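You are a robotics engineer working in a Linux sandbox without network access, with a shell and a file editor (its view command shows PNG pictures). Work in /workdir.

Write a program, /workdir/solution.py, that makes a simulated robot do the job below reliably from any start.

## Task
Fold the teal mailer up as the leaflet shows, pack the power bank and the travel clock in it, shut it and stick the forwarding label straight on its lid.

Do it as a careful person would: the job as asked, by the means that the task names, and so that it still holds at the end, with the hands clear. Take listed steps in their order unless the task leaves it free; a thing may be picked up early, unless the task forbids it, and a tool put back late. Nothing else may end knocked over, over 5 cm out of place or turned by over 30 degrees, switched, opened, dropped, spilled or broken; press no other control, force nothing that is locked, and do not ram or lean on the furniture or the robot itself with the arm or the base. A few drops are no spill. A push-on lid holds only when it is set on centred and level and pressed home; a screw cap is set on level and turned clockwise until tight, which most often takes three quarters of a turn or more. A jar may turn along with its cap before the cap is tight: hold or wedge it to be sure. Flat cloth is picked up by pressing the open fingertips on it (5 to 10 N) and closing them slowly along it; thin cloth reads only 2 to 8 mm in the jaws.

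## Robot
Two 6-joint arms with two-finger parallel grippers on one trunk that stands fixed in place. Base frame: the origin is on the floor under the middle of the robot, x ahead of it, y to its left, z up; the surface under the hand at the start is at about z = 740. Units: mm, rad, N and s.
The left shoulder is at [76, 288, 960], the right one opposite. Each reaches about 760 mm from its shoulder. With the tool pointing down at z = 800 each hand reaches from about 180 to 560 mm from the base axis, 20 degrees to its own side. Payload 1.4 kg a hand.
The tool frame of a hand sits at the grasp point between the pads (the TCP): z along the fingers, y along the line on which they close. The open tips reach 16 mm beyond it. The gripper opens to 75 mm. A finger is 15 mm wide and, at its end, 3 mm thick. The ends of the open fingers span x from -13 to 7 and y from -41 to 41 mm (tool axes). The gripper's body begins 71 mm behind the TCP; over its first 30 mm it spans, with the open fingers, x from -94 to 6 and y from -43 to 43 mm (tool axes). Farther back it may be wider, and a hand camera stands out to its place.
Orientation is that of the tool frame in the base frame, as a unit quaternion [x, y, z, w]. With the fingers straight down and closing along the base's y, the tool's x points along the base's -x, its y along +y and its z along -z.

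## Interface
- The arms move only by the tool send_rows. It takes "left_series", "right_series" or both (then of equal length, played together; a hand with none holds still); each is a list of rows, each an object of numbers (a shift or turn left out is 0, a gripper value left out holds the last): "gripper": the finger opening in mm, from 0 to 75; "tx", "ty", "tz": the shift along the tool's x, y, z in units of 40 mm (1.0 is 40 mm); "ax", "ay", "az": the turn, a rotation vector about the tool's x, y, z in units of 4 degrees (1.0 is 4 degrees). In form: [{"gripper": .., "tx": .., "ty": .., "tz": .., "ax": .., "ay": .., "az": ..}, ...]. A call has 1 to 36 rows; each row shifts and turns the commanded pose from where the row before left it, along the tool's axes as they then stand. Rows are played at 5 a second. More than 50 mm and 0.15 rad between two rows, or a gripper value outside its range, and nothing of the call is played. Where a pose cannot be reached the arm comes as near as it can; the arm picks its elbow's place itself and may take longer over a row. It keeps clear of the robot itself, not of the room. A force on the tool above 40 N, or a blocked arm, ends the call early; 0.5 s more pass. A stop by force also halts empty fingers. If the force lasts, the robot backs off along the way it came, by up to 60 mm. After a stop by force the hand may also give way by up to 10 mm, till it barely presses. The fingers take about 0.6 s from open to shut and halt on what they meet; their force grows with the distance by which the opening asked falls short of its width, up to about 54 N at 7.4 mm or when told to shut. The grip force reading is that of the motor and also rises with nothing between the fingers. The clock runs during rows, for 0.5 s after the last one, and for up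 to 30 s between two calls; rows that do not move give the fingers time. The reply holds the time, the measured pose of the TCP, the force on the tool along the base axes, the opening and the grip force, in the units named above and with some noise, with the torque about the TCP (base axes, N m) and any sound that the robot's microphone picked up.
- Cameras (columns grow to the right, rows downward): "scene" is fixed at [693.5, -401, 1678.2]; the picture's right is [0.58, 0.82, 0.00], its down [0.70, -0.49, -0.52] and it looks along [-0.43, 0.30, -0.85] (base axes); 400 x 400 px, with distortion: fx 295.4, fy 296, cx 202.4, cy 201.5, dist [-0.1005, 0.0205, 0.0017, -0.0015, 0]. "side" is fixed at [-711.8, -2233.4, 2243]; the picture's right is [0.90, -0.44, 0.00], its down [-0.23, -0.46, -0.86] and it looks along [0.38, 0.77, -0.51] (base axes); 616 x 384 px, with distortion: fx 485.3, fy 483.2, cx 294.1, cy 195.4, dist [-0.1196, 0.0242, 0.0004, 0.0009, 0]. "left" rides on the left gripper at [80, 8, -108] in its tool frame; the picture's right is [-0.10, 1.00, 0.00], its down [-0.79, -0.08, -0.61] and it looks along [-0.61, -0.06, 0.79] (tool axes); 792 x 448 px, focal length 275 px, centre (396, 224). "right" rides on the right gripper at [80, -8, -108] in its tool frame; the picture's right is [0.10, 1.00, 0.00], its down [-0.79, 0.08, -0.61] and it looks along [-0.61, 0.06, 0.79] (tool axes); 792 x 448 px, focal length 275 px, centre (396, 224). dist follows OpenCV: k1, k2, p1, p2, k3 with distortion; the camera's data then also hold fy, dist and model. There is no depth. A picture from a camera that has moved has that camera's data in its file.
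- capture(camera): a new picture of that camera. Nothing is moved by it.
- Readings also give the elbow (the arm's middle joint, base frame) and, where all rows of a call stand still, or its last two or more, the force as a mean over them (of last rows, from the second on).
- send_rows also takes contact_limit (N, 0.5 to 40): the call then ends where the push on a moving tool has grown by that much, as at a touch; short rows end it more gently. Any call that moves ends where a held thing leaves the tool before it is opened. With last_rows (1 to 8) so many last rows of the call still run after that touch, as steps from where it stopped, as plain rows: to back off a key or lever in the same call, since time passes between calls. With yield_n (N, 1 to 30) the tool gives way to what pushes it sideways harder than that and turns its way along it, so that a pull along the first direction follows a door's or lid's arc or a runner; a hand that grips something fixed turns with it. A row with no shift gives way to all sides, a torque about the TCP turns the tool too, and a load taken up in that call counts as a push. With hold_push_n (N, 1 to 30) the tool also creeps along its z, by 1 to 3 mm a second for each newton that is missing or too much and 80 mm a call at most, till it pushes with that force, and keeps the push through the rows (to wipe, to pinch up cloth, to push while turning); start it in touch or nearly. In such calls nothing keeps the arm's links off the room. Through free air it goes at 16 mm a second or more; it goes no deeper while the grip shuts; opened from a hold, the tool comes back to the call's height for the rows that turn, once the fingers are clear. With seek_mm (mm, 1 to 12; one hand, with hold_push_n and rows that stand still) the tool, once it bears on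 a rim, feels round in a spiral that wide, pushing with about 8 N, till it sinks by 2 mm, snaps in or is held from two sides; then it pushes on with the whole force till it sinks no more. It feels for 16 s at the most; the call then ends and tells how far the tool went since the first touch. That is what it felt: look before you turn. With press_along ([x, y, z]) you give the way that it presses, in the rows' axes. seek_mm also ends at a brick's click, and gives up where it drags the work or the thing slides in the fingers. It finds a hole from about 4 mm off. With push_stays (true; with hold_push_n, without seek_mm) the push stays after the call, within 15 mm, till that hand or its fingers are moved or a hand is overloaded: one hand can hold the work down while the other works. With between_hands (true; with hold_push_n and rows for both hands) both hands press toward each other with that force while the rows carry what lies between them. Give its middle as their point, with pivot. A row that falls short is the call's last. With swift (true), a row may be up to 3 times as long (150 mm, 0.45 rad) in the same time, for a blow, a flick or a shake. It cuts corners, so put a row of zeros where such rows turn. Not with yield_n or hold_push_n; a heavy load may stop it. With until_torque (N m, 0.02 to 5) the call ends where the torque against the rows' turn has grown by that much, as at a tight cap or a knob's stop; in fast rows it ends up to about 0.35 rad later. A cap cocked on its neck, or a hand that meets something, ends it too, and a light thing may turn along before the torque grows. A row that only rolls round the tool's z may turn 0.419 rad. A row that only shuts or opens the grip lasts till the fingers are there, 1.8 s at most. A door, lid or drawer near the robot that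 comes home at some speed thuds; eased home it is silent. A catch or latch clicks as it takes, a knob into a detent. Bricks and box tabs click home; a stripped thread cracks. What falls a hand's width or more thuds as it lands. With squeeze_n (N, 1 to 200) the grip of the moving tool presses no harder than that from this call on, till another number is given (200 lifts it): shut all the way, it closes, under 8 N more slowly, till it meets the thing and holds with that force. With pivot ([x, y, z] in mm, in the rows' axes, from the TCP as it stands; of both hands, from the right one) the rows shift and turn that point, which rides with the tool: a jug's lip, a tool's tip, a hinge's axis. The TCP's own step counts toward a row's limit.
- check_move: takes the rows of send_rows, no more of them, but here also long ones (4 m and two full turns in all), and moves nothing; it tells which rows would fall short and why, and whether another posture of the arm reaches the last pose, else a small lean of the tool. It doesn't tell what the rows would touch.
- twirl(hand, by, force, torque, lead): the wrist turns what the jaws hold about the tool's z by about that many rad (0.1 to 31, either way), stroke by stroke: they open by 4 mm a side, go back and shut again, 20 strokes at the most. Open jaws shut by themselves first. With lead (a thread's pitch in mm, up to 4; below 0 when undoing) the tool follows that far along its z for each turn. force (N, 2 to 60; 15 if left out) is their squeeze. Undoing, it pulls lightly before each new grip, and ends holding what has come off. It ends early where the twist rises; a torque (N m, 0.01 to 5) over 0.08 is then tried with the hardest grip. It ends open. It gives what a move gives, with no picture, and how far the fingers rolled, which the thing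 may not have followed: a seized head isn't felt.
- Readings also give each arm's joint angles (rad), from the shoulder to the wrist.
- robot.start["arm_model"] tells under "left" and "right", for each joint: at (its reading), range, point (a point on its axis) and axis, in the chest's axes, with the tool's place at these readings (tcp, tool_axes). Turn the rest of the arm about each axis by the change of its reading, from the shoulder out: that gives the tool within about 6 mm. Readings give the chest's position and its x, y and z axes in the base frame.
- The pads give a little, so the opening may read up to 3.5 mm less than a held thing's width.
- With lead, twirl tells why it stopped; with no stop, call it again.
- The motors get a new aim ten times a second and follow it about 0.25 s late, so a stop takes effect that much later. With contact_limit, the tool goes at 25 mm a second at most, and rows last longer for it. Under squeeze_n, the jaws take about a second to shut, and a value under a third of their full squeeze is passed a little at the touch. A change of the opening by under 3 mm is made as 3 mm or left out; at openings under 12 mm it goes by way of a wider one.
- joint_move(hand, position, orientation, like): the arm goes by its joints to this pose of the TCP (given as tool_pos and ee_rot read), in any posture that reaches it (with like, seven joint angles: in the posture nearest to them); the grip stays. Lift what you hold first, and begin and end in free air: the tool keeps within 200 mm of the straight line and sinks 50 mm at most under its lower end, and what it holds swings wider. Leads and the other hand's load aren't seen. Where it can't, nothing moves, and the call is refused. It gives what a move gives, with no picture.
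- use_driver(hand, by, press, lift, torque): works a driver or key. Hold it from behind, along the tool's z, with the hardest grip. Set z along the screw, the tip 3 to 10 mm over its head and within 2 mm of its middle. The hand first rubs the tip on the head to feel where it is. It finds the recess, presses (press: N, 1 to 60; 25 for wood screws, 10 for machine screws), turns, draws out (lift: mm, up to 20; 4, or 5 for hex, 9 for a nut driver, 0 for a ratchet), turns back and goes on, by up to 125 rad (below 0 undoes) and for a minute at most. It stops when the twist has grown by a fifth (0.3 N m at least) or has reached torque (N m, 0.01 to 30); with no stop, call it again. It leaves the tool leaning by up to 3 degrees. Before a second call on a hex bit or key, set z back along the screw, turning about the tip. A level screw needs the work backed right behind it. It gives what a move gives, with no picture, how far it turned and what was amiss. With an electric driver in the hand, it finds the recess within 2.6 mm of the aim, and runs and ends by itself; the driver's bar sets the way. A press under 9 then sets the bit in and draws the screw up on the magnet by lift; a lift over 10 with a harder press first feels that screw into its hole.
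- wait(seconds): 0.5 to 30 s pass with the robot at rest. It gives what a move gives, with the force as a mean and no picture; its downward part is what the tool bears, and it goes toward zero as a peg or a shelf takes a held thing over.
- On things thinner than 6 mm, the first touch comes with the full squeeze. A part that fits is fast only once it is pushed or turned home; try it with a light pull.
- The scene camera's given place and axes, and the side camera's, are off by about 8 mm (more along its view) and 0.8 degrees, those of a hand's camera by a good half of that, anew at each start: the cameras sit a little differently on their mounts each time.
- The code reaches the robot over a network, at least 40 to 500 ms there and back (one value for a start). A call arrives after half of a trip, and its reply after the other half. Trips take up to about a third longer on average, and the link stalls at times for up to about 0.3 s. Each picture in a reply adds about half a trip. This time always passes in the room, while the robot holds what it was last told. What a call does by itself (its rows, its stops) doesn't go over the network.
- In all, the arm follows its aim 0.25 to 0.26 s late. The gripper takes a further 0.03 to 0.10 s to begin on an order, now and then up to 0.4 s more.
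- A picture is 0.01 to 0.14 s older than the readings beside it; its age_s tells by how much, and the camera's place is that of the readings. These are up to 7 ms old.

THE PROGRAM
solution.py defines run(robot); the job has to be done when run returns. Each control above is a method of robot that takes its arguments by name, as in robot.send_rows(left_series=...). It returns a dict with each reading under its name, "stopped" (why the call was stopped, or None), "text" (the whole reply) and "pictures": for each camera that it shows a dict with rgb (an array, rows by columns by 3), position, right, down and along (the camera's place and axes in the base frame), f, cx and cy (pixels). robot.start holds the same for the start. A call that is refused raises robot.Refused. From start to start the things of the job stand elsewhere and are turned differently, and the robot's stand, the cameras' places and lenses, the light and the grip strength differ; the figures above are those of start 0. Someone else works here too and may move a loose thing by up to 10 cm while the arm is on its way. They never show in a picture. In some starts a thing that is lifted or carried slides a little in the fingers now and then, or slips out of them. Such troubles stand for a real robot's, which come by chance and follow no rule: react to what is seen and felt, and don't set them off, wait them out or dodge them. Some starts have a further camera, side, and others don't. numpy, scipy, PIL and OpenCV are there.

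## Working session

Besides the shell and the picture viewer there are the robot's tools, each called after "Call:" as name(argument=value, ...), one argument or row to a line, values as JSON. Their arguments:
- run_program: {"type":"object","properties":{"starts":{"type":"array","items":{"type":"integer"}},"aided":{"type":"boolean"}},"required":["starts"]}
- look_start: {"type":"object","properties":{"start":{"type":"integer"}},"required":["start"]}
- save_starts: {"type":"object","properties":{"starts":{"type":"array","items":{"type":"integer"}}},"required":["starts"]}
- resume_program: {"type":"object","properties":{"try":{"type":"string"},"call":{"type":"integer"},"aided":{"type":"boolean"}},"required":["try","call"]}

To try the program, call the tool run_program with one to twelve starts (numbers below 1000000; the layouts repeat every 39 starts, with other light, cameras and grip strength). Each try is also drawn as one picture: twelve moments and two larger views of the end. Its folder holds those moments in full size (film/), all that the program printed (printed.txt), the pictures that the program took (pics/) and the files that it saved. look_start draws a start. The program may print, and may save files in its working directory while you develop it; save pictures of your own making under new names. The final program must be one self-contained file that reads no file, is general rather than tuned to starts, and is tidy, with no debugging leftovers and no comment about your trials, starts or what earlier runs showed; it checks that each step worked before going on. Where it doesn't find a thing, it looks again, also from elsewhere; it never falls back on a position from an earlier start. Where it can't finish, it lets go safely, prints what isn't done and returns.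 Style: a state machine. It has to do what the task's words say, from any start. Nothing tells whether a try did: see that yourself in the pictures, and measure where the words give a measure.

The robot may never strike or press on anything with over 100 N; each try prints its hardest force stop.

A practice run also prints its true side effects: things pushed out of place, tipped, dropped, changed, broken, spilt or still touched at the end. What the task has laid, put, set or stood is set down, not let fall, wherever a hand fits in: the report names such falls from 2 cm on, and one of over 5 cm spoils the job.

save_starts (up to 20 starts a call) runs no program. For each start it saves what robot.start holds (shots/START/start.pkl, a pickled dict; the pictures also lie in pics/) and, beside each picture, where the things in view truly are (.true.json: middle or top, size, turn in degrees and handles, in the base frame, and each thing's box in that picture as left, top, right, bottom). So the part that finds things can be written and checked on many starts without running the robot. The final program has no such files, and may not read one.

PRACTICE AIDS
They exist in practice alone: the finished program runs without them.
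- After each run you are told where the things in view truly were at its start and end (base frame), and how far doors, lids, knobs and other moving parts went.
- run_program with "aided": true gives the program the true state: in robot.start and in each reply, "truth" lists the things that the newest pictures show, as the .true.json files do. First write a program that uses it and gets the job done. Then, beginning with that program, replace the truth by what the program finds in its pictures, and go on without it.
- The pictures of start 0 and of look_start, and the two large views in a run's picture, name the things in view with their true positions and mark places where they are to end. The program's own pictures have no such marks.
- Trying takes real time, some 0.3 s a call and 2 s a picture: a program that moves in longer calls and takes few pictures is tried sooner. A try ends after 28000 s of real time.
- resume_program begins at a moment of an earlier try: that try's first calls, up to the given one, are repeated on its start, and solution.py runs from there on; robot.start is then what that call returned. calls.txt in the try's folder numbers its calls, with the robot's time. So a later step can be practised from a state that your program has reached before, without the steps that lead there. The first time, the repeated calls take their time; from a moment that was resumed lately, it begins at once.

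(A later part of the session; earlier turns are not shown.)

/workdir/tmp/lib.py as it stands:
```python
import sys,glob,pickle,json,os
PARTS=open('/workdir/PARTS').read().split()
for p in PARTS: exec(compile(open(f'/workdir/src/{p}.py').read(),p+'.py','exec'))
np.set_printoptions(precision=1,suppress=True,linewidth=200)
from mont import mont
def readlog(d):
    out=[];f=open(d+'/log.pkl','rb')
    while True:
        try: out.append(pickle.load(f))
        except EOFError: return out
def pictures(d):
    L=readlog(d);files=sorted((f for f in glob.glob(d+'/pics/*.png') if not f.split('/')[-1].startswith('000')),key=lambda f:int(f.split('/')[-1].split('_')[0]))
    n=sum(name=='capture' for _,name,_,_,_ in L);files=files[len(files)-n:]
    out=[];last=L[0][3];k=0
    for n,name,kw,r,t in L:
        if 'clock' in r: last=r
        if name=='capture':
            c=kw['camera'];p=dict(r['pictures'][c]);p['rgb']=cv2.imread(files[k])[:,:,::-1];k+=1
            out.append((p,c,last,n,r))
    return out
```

```bash
cd /workdir; cat src/plan.py src/dev.py
```

```text
# ---------------------------------------------------------------- choosing strokes and routes

class Leg:
    """Part of a stroke: tool poses in the box frame, with the opening, push and mailer's shape at each."""

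    def __init__(self, poses, opening, shape, point=TIP_END, touches=(), press=0.0, way=-UP):
        self.poses, self.point = poses, np.reshape(point, (-1, 3))[0]
        count = poses.shape[:-2]
        self.openings, self.shape = np.broadcast_to(opening, count), shape
        self.touches = np.isin(BLANK.names, touches)
        self.forces = np.broadcast_to(press, count)[..., None] * way


class Family:
    """A kind of stroke: a function that gives its cost and named legs, and the values to try for its arguments."""

    def __init__(self, build, **values):
        self.build, self.names = build, list(values)
        self.rows = np.array(list(itertools.product(*values.values())), float)

    def poses(self, shape):
        cost, legs = self.build(shape, **{name: self.rows[:, [i]] for i, name in enumerate(self.names)})
        poses = [np.broadcast_to(leg.poses, (len(self.rows),) + leg.poses.shape[-3:]) for leg in legs.values()]
        return np.broadcast_to(cost, (len(self.rows), 1))[:, 0], np.concatenate(poses, 1)


class Stroke:
    """One member of a family, for one hand."""

    def __init__(self, family, row, hand, shape):
        self.family, self.hand = family, hand
        self.values = dict(zip(family.names, family.rows[row, :, None]))
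        self.margin, self.balls = 0.0, None
        self.reshape(shape)

    def reshape(self, shape):
        cost, self.legs = self.family.build(shape, **self.values)
        self.cost = float(np.sum(cost))

    @property
    def score(self):
        return min(self.margin, Planner.AMPLE) - self.cost


class Planner:
    """Knows what is in the way, and finds strokes and routes that keep clear of it."""
    AMPLE, BERTH, APART = 14.0, 28.0, 14.0

    def __init__(self, arms, belief):
        self.arms, self.belief = arms, belief
        self.blocks = {'stand': STAND}
        self.random = np.random.default_rng(0)

    def room_gaps(self, balls, ignore=()):
        gaps = balls[..., 2] - TABLE_Z
        for name, block in self.blocks.items():
            if name not in ignore:
                gaps = np.minimum(gaps, np.where(np.arange(len(Bulk.RADII)) < Bulk.LOWER, block.gaps(balls), np.inf))
        return gaps - Bulk.RADII

    def rate(self, stroke, box, ignore=()):
        """The least room that a stroke has, to things (mm) or to the joints' limits (degrees)."""
        arm, margins, swept = self.arms[stroke.hand], [], []
        for leg in stroke.legs.values():
            q, spare = arm.model.solve(box @ leg.poses, exact=False)
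            urged = q + arm.model.strain(q, rotate(box[:3, :3], leg.forces), leg.point)
            balls, commanded = (Bulk.centres(links, leg.openings) for links in (arm.model.links(q), arm.chain.forward(urged)))
            card = BLANK.gaps(box @ BLANK.frames(leg.shape), balls) - Bulk.RADII
            card[:, leg.touches, :Bulk.FINGERS] = np.inf
            gaps = np.minimum(card.min(1), self.room_gaps(balls, ignore)) + Bulk.AT_WORK
            margins += [spare.min(), arm.model.spare(urged).min() + 4, gaps.min(), self.body_gap(commanded).min(),
                        50 - np.degrees(np.abs(np.diff(q, axis=0)).max(initial=0))]
            swept.append([balls, commanded])
        stroke.margin, stroke.balls = min(margins), np.concatenate(swept, 1)

    @staticmethod
    def body_gap(commanded):
        """The room left before the robot would refuse a command as too near its own stand."""
        return (STAND.gaps(commanded) - Bulk.RADII)[..., :Bulk.LOWER].min(-1) - 12

    def strokes(self, families, box, shape, hands=HANDS, count=1, limit=150, ignore=(), least=0):
        """The best strokes of some families, the best first."""
        promising = []
        for family in families:
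            cost, poses = family.poses(shape)
            for hand in hands:
                spare = self.arms[hand].model.solve(box @ poses, exact=False)[1].min(1)
                bound = np.minimum(spare, self.AMPLE) - cost
                promising += [(bound[row], family, row, hand) for row in np.flatnonzero(spare > 0)]
        promising.sort(key=lambda entry: -entry[0])
        found = []
        for bound, family, row, hand in promising[:limit]:
            if len(found) >= count and found[count - 1].score >= bound:
                break
            stroke = Stroke(family, row, hand, shape)
            self.rate(stroke, box, ignore)
            if stroke.margin > least:
                found = sorted(found + [stroke], key=lambda s: -s.score)
        return found[:count]

    def pair(self, works, holds, box, shape):
        """The best stroke for one hand together with a hold for the other, and their score."""
        best = None, None, -np.inf
        for hand in HANDS:
            workers = self.strokes(works, box, shape, [hand], count=10)
            if not workers:
                continue
            shapes = np.concatenate([np.reshape(leg.shape, (-1, BLANK.count)) for leg in workers[0].legs.values()])
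            panels = box @ BLANK.frames(shapes)
            for hold in self.strokes(holds, box, shape, [OTHER[hand]], count=60):
                pressed = hold.balls[:, -1]
                card = BLANK.gaps(panels, pressed[0]) - Bulk.RADII + Bulk.AT_WORK
                card[:, hold.legs['press'].touches, :Bulk.FINGERS] = np.inf
                for work in workers:
                    margin, cost = min(work.margin, hold.margin, card.min(), self.AMPLE), work.cost + hold.cost
                    if margin > 0 and margin - cost > best[2]:
                        margin = min(margin, min(map(np.min, map(Bulk.between, pressed, work.balls))) - self.APART)
                        if margin > 0 and margin - cost > best[2]:
                            best = work, hold, margin - cost
        return best

    def twins(self, families, box, shape):
        """The best strokes that two hands can make at once, one of each family, and their score."""
        best = None, None, -np.inf
        for hand in HANDS:
            firsts = self.strokes(families[:1], box, shape, [hand], count=4)
            for second in self.strokes(families[1:], box, shape, [OTHER[hand]], count=4) if firsts else ():
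                for first in firsts:
                    gap = min(map(np.min, map(Bulk.between, first.balls, second.balls))) - self.APART
                    margin = min(first.margin, second.margin, gap, self.AMPLE)
                    if margin > 0 and margin - first.cost - second.cost > best[2]:
                        best = first, second, margin - first.cost - second.cost
        return best

    def route(self, hand, goal, opening):
        """Joint angles by way of which the hand gets to a frame, clear of everything."""
        arm, others = self.arms[hand], self.arms[OTHER[hand]].balls
        panels = self.belief.box() @ BLANK.frames(self.belief.shape)

        def gaps(q):
            balls, commanded = (Bulk.centres(links, opening) for links in (arm.model.links(q), arm.chain.forward(q)))
            card = BLANK.gaps(panels, balls).min(-2) - Bulk.RADII
            arms = np.minimum(Bulk.between(balls, others[0]), Bulk.between(commanded, others[1]))
            return np.minimum(np.min([card, self.room_gaps(balls), arms], (0, -1)), self.body_gap(commanded) + 12)

        def length(a, b):
            return np.linalg.norm((a - b) * (400, 400, 330, 230, 180, 110), axis=-1)
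        ends = np.array([arm.q, arm.joint_path(goal)])
        end_gaps = gaps(ends)

        def clear(q):
            allowed = np.min([gap + 0.2 * length(q, end) for gap, end in zip(end_gaps, ends)], 0)
            return gaps(q) > np.minimum(self.BERTH, allowed) - 3
        backed = [frame(None, up * UP) @ T @ frame(None, -back * UP) for T in (arm.tool, goal)
                  for back, up in ((40, 0), (90, 0), (0, 40), (0, 90), (60, 60), (30, 150))]
        backed, spare = arm.model.solve(np.array(backed), exact=False)
        about = ends[0] + self.random.uniform(-0.2, 1.2, (90, 1)) * (ends[1] - ends[0])
        about += self.random.normal((0, -0.25, 0, -0.1, 0, 0), (0.3, 0.3, 0.25, 0.4, 0.3, 0.4), (90, 6))
        nodes = np.r_[backed[spare > 0], np.clip(about, *(arm.chain.limits + (0.15, -0.15)).T)]
        nodes = np.r_[ends, nodes[clear(nodes)]]
        costs, checked = length(nodes[:, None], nodes) + 40, set()
        for _ in range(400):
            before = csgraph.dijkstra(csr_matrix(costs), indices=1, return_predecessors=True)[1]
            if before[0] < 0:
                break
            way = [0]
            while way[-1] != 1:
                way.append(before[way[-1]])
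            for a, b in zip(way, way[1:]):
                if (a, b) not in checked and not clear(np.linspace(nodes[a], nodes[b], int(costs[a, b] / 14))).all():
                    costs[a, b] = costs[b, a] = 0
                    break
                checked.add((a, b))
            else:
                return self.paced(nodes[way], length)
        raise Setback(f'the {hand} hand has no free way')

    @staticmethod
    def paced(corners, length):
        """Rows along straight lines of joint angles, slow at the corners."""
        rows = []
        for a, b in zip(corners, corners[1:]):
            t = np.linspace(0, 1, int(length(a, b) / 32) + 3)[1:, None]
            rows.append(a + (b - a) * (t - 0.7 * np.sin(2 * np.pi * t) / (2 * np.pi)))
        return np.concatenate(rows)


import pickle, time, sys, os, warnings
warnings.filterwarnings('ignore', category=RuntimeWarning)
np.set_printoptions(precision=1, suppress=True, linewidth=200)
DEV = open('dev.txt', 'w')

class Log:
    def __init__(s, robot):
        s.robot = robot; s.start = robot.start; s.Refused = robot.Refused; s.n = 0; s.truth = {}
        s.f = open('log.pkl', 'wb'); s.dump('start', {}, robot.start)
    def dump(s, name, kw, r):
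        r = dict(r); r['pictures'] = {c: {k: v for k, v in p.items() if k != 'rgb'} for c, p in r.get('pictures', {}).items()}
        s.now = {t['name']: t for t in r.get('truth', [])}; s.truth.update(s.now)
        pickle.dump((s.n, name, kw, r, time.time()), s.f); s.f.flush()
        for l in r.get('text', '').split('\n'):
            if 'short' in l or 'stopped' in l or 'sound' in l or 'hear' in l or 'click' in l: print('   !!', s.n, l, file=DEV, flush=True)
    def __getattr__(s, name):
        def call(**kw):
            s.n += 1
            r = getattr(s.robot, name)(**kw); s.dump(name, kw, r); return r
        return call

SHORT = {'teal mailer ' + k: v for k, v in {'front wall': 'front', 'back wall': 'back', 'lid': 'lid', 'tuck flap': 'tuck', **{f'{a} {b}': c + d for a, d in (('left', 'L'), ('right', 'R')) for b, c in (('front ear', 'front_ear'), ('back ear', 'back_ear'), ('lid wing', 'wing'), ('outer wall', 'outer'), ('wall top', 'top'), ('inner wall', 'inner'))}}.items()}
def true_angles(log): return {SHORT[n]: t['now'] for n, t in log.now.items() if n in SHORT}
HOME = {'left': [230, 330, 960], 'right': [230, -330, 960]}


class Lab:
    def __init__(s, robot, resume=None):
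        s.robot = Log(robot)
        st = pickle.load(open(resume, 'rb')) if resume else None
        if st: s.robot.start = st['start']; s.robot.n = st['n']
        s.first = {k: v for k, v in s.robot.start.items() if k != 'pictures'}
        s.rig = Rig(s.robot); s.arms = s.rig.arms
        s.belief = Belief({h: s.arms[h].model for h in HANDS}); s.planner = Planner(s.arms, s.belief); s.extra = {}
        if st:
            s.belief.adopt(st['mean'], st['cov']); s.robot.truth.update(st['truth']); s.extra = st.get('extra', {})
            for h in HANDS: s.arms[h].__dict__.update(st['arms'][h])
        s.place_things()

    def place_things(s):
        for n in ('power bank', 'travel clock', 'forwarding label'):
            t = s.robot.truth.get(n)
            if t and n == 'forwarding label': s.planner.blocks['feeder'] = Block(frame(rot_z(t['yaw'] + 90), t['centre']) @ frame(None, (36, 0, -37)), (72, 61, 39))
            elif t and np.hypot(*(np.array(t['centre'])[:2] - s.robot.truth['teal mailer']['centre'][:2])) > 80: s.planner.blocks[n] = Block(frame(rot_z(t['yaw']), t['centre']), np.array(t['size']) / 2)

    def say(s, *a):
        print(s.robot.n, *a, file=DEV, flush=True)

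    def save(s, name):
        arms = {h: {k: v for k, v in a.__dict__.items() if k not in ('chain', 'model')} for h, a in s.arms.items()}
        pickle.dump(dict(start=s.first, n=s.robot.n, mean=s.belief.mean, cov=s.belief.cov, arms=arms, truth=s.robot.truth, extra=s.extra), open(f'ck_{name}.pkl', 'wb'))
        s.say('checkpoint', name)

    def tip(s, hand, point=TIP_END):
        return apply(inverse(s.belief.box()) @ s.arms[hand].tool, point)

    def state(s, tag='', hand=None, cams=()):
        for c in cams: s.robot.capture(camera=c)
        m = s.robot.now.get('teal mailer', {})
        s.say(tag, *([f'tip {s.tip(hand)} w {s.arms[hand].width} F {s.arms[hand].force}'] if hand else []), '|', m.get('centre'), m.get('yaw'), m.get('tilt'),
              ' '.join(f'{k}={v:.0f}' for k, v in sorted(true_angles(s.robot).items()) if abs(v) > 5.5).replace('ront', '').replace('ack', '').replace('_ear', 'e').replace('uter', '').replace('nner', '').replace('top', 't'))

    def travel(s, hand, goal, opening=None):
        arm = s.arms[hand]
        path = s.planner.route(hand, goal, max(arm.width, opening or 0))
        s.rig.play({hand: (arm.commands(path), opening)}, rest=2)

    def home(s, *hands):
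        for h in hands or HANDS: s.travel(h, frame(DOWN, HOME[h]), WIDE)

    def leg(s, stroke, name, part=slice(None), openings=None, **kw):
        leg, box = stroke.legs[name], s.belief.box()
        return s.rig.move(stroke.hand, box @ leg.poses[part], leg.openings[part] if openings is None else openings, rotate(box[:3, :3], leg.forces[part]), leg.point, **kw)

    def look(s, hand, shift=0, twist=0, true_shape=True, reaches=(20, 14, 9, 6, 4, 3)):
        shot = s.rig.shot(hand)
        if true_shape:
            for k, v in true_angles(s.robot).items(): s.belief.expect(k, v, 1.0)
        s.belief.loosen(shift, twist)
        mean, cov, ed = s.belief.fit([shot], reaches); s.belief.adopt(mean, cov)
        s.say('look', hand, *([len(ed[0].miss), ed[0].sought, np.median(abs(ed[0].miss)).round(2)] if ed else []), s.belief.mean[s.belief.PLACE], 'true', s.robot.truth['teal mailer']['centre'], s.robot.truth['teal mailer']['yaw'])

    def true_shape(s, cam='scene'):
        s.robot.capture(camera=cam)
        for k, v in true_angles(s.robot).items(): s.belief.expect(k, v, 1.0)

    def calibrate(s, count=6):
        m = s.robot.truth['teal mailer']; c = np.array(m['centre']); rng = np.random.default_rng(2)
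        s.belief.put(c[0], c[1], m['yaw'], 15, 3)
        s.home()
        shots = {h: [] for h in HANDS}
        for h in HANDS:
            arm, sg = s.arms[h], SIDE[h]
            while len(shots[h]) < count:
                p = c + [rng.uniform(-130, 100), sg*rng.uniform(-40, 200), 0]; p[2] = rng.uniform(800, 900)
                R = rot_z(-sg*rng.uniform(-40, 110)) @ rot_y(rng.uniform(-30, 25)) @ rot_x(rng.uniform(-35, 35)) @ DOWN
                cam = p + R @ [80, 0, -108]; v = R @ unit([-.45, 0, .89])
                hit = cam + v*(740-cam[2])/v[2]
                if v[2] > -0.4 or np.linalg.norm(hit-c) > 130 or p[0] < 280 or (p[2] < 860 and p[1] > 170): continue
                if arm.model.solve(frame(R, p))[1] < 8: continue
                s.travel(h, frame(R, p), WIDE); s.rig.grip(h, WIDE); shots[h].append(s.rig.shot(h))
            s.home(h)
            s.say(h, 'tips', s.belief.see_fingertips(h, shots[h][0].view, fingertip_pixels([x.view for x in shots[h]])))
        for i in range(count):
            for h in HANDS:
                mean, cov, ed = s.belief.fit([shots[h][i]], (30, 20, 14, 9, 6, 4, 3) if i < 3 else (9, 6, 4, 3)); s.belief.adopt(mean, cov)
        s.say('calibrated', s.belief.mean[s.belief.PLACE])

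    def choose(s, *families, **kw):
        t = time.time(); found = s.planner.strokes(families, s.belief.box(), s.belief.shape, **kw)
        if not found: raise Setback('no stroke')
        s.say('chose', found[0].hand, {k: round(float(v[0])) for k, v in found[0].values.items()}, 'margin', round(found[0].margin), f'{time.time() - t:.1f}s')
        return found[0]

    def pair(s, works, holds):
        t = time.time(); w, h, score = s.planner.pair(works, holds, s.belief.box(), s.belief.shape)
        if w is None: raise Setback('no pair')
        s.say('pair', w.hand, {k: round(float(v[0])) for k, v in w.values.items()}, round(w.margin), 'hold', {k: round(float(v[0])) for k, v in h.values.items()}, round(h.margin), 'score', round(score), f'{time.time() - t:.1f}s')
        return w, h

    def hold(s, st):
        near = st.legs['near']; s.travel(st.hand, s.belief.box() @ near.poses[0], near.openings[0])
        s.leg(st, 'near', part=slice(1, 2), rest=1); s.leg(st, 'press', rest=1)

    def unhold(s, st):
        leg, box = st.legs['press'], s.belief.box()
        s.rig.move(st.hand, box @ np.r_[leg.poses[::-1], st.legs['near'].poses[::-1]], None, np.r_[leg.forces[::-1], np.zeros((2, 3))], leg.point)

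    def probe(s, tag, st, name):
        leg = next(iter(st.legs.values())); arm = s.arms[st.hand]; s.robot.capture(camera=s.extra.get('cam', st.hand))
        K = s.belief.box() @ BLANK.crease(name, s.belief.shape); p = apply(inverse(K) @ arm.tool, leg.point)
        s.state(f'{tag} tip {p} r {np.hypot(p[0], p[2]):.0f} a {np.degrees(np.arctan2(p[2], p[0])):.0f} w {arm.width} F {K[:3, :3].T @ arm.force}')

    def pinch(L, name, roll, leans, alongs, push=14, squeeze=8, gap=5, hands=HANDS):
        st = L.choose(Family(pinch_stroke(name, push, None, gap, 0.15), side=(1, -1), lean=leans, roll=[roll], along=alongs), hands=hands); h = st.hand; arm = L.arms[h]
        side = st.values['side'][0]; lean = st.values['lean'][0]; K = BLANK.crease(name, L.belief.shape)
        def tips(): return ' '.join(str(apply(inverse(L.belief.box() @ K) @ arm.tool, fingertip(lean, s * side * arm.width / 2))) for s in (-1, 1))
        def state(tag, cams=()): L.state(f'{tag} {tips()} w {arm.width} F {(L.belief.box() @ K)[:3, :3].T @ arm.force}', cams=cams)
        near = st.legs['near']; L.travel(h, L.belief.box() @ near.poses[0], WIDE); L.look(h, 1, .3)
        L.leg(st, 'near', part=slice(1, 2), rest=2); L.rig.settle(h, L.belief.box() @ near.poses[1], near.point)
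        L.leg(st, 'press', rest=2)
        L.leg(st, 'shut', openings=54, squeeze_n=squeeze, rest=3); state('shut')
        try:
            L.leg(st, 'roll', part=slice(0, 3), openings=54, angle=7); state('top', [h])
            L.leg(st, 'roll', part=slice(3, 5), openings=54, angle=7); state('back', [h])
            L.leg(st, 'open', rest=2)
        except Setback as e: L.say(e); L.rig.grip(h, WIDE)
        L.leg(st, 'leave', squeeze_n=200); L.look(h, 2, .5); state('done')
        return h

    def bite(L, w, name):
        near = w.legs['near']; L.travel(w.hand, L.belief.box() @ near.poses[0], near.openings[0]); L.look(w.hand, 2, .5); w.reshape(L.belief.shape); near = w.legs['near']
        L.leg(w, 'near', part=slice(1, 2), rest=2); L.rig.settle(w.hand, L.belief.box() @ near.poses[1], near.point)
        L.leg(w, 'in', step=6, rest=1); L.probe('in', w, name)
        L.leg(w, 'shut', rest=3); L.probe('shut', w, name)

    def sync(L, hand):
        """place from truth, refined by a look"""
        L.true_shape(); m = L.robot.truth['teal mailer']; off = L.extra.setdefault('off', np.zeros(3))
        if L.robot.now: L.belief.put(m['centre'][0] + off[0], m['centre'][1] + off[1], m['yaw'] + off[2], 4, 1.5)
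        L.look(hand)

    def fold(L, w, name, iron=True):
        L.leg(w, 'over', step=10); L.probe('over', w, name)
        if iron:
            L.leg(w, 'iron', rest=3); L.probe('iron', w, name)
            for _ in range(3): L.robot.wait(seconds=5); L.probe('dwell', w, name)
        L.leg(w, 'back', step=8, rest=2); L.probe('back', w, name)
        L.rig.grip(w.hand, 36); L.leg(w, 'leave'); L.belief.expect(name, 88, 3); L.sync(w.hand); L.state('folded')

    def poke(L, w, name):
        near = w.legs['near']; L.travel(w.hand, L.belief.box() @ near.poses[0], 0); L.look(w.hand, 2, .5); w.reshape(L.belief.shape); near = w.legs['near']
        L.leg(w, 'near', part=slice(1, 2), rest=2); L.rig.settle(w.hand, L.belief.box() @ near.poses[1], near.point)
        L.leg(w, 'over', part=slice(0, 7), step=8); L.follow(w, 'over', name, part=slice(7, 9))
        L.leg(w, 'back', step=8)
        L.leg(w, 'leave'); L.belief.expect(name, 84, 3); L.look(w.hand, 2, .5); L.state('poked')

    def follow(L, w, name, tag, offset=None, tolerance=4, most=22, part=slice(None)):
        leg, box, arm = w.legs[name], L.belief.box(), L.arms[w.hand]; offset = np.zeros(3) if offset is None else offset
        for pose, opening, force in list(zip(box @ leg.poses, leg.openings, rotate(box[:3, :3], leg.forces)))[part]:
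            for _ in range(3):
                L.rig.move(w.hand, frame(None, offset) @ pose, opening, force, leg.point, step=8)
                error = apply(pose, leg.point) - apply(arm.tool, leg.point)
                offset = offset + 0.8 * error; offset *= min(1, most / np.linalg.norm(offset))
                if np.linalg.norm(error) < tolerance: break
            L.probe(f'{name} e {box[:3, :3].T @ error} o {box[:3, :3].T @ offset}', w, tag)
        return offset

    def nudge(L, w):
        near = w.legs['near']; L.travel(w.hand, L.belief.box() @ near.poses[0], 0); L.leg(w, 'near', part=slice(1, 2)); L.leg(w, 'push', step=8, rest=2); L.state('pushed', cams=['scene'])
        L.leg(w, 'leave', step=6); L.belief.expect('back', 87, 2); L.true_shape(); L.state('nudged')

    def tilt(L, s, deg):
        p = np.array([-s * FLOOR_X, 0, 0]); h = L.extra['holder']
        goal = L.belief.box() @ placed(rot_y(-s * deg), p, p) @ L.extra['grip']
        L.rig.move(h, goal, step=6, angle=3, rest=2); L.rig.settle(h, goal); L.state('tilted', h, ['scene'])

    def drag(L, w, x, y, yaw):
        """carry the box by the flap just bitten"""
        p = L.belief.mean[L.belief.PLACE]; a = p[[0, 1, 5]].copy(); b = np.array([x, y, a[2] + wrap(yaw - a[2])]); grip = w.legs['shut'].poses[-1]; goals = []
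        for t in np.linspace(0, 1, 7)[1:]:
            p[[0, 1, 5]] = a + t * (b - a); goals.append(L.belief.box() @ grip)
        L.rig.move(w.hand, goals, step=12, angle=4, rest=2); L.rig.settle(w.hand, goals[-1]); L.state('dragged', w.hand, ['scene'])

    def clamp(L, st):
        near = st.legs['near']; h = st.hand; L.travel(h, L.belief.box() @ near.poses[0], near.openings[0]); L.look(h, 2, .5); st.reshape(L.belief.shape); near = st.legs['near']
        L.leg(st, 'near', part=slice(1, 2), rest=1); L.leg(st, 'in', rest=2); L.rig.settle(h, L.belief.box() @ st.legs['in'].poses[-1])
        L.rig.grip(h, 0, rest=3); L.extra['grip'] = inverse(L.belief.box()) @ L.arms[h].tool; L.extra['holder'] = h; L.state('clamped', h, [h])

    def shift(L, x=None, y=None, yaw=None, lift=0, press=0):
        h = L.extra['holder']; p = L.belief.mean[L.belief.PLACE]
        if x is not None: p[0], p[1], p[5] = x, y, yaw
        i = L.belief.PLACE.start
        for k, v, sp in ((2, 741.4 + lift, 4 if lift else .05), (3, 0, 3 if lift else .02), (4, 0, 3 if lift else .02)): L.belief.reset(i + k, v, sp)
        goal = L.belief.box() @ L.extra['grip']
        L.rig.move(h, goal, step=12, angle=4, rest=2)
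        if press: L.rig.move(h, [goal] * 3, forces=np.array([.4, .8, 1])[:, None] * press * -UP, rest=2)
        else: L.rig.settle(h, goal)
        L.state('shifted', h, ['scene'])

    def upright(L, deg, press=7):
        K = BLANK.crease('front', L.belief.shape); d = deg - L.belief.angle('front')
        L.extra['grip'] = K @ frame(rot_y(-d)) @ inverse(K) @ L.extra['grip']; L.belief.expect('front', deg, 1)
        L.rig.move(L.extra['holder'], L.belief.box() @ L.extra['grip'], forces=-press * UP, angle=3, rest=2); L.state('upright', L.extra['holder'], ['scene'])

    def unclamp(L):
        h = L.extra['holder']; L.rig.move(h, L.belief.box() @ L.extra['grip'], rest=1); L.rig.grip(h, 30); L.rig.move(h, L.arms[h].tool @ frame(None, (0, 0, -65))); L.sync(h)

    def carry(L, x, y, yaw, hands=HANDS, keep=False, sides=(1, -1), alongs=(-40, 0, 40), leans=(-15, 0, 15, 30)):
        fam = Family(clamp_stroke('front'), side=sides, lean=leans, along=alongs); target = frame(rot_z(yaw), (x, y, 741.4)); best = None
        for st in L.planner.strokes([fam], L.belief.box(), L.belief.shape, hands, count=20):
            a = st.score; L.planner.rate(st, target)
            if best is None or min(a, st.score) > best[0]: best = min(a, st.score), st
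        L.say('carry', best[1].hand, best[1].values, best[0]); L.clamp(best[1]); L.shift(x, y, yaw)
        if not keep: L.unclamp()
        return best[1].hand


def run(robot):
    import traceback
    try: trial(robot)
    except Exception: print(''.join(l for l in traceback.format_exc().splitlines(True) if not l.strip().startswith(('~', '^')))[-900:], file=DEV, flush=True)
```

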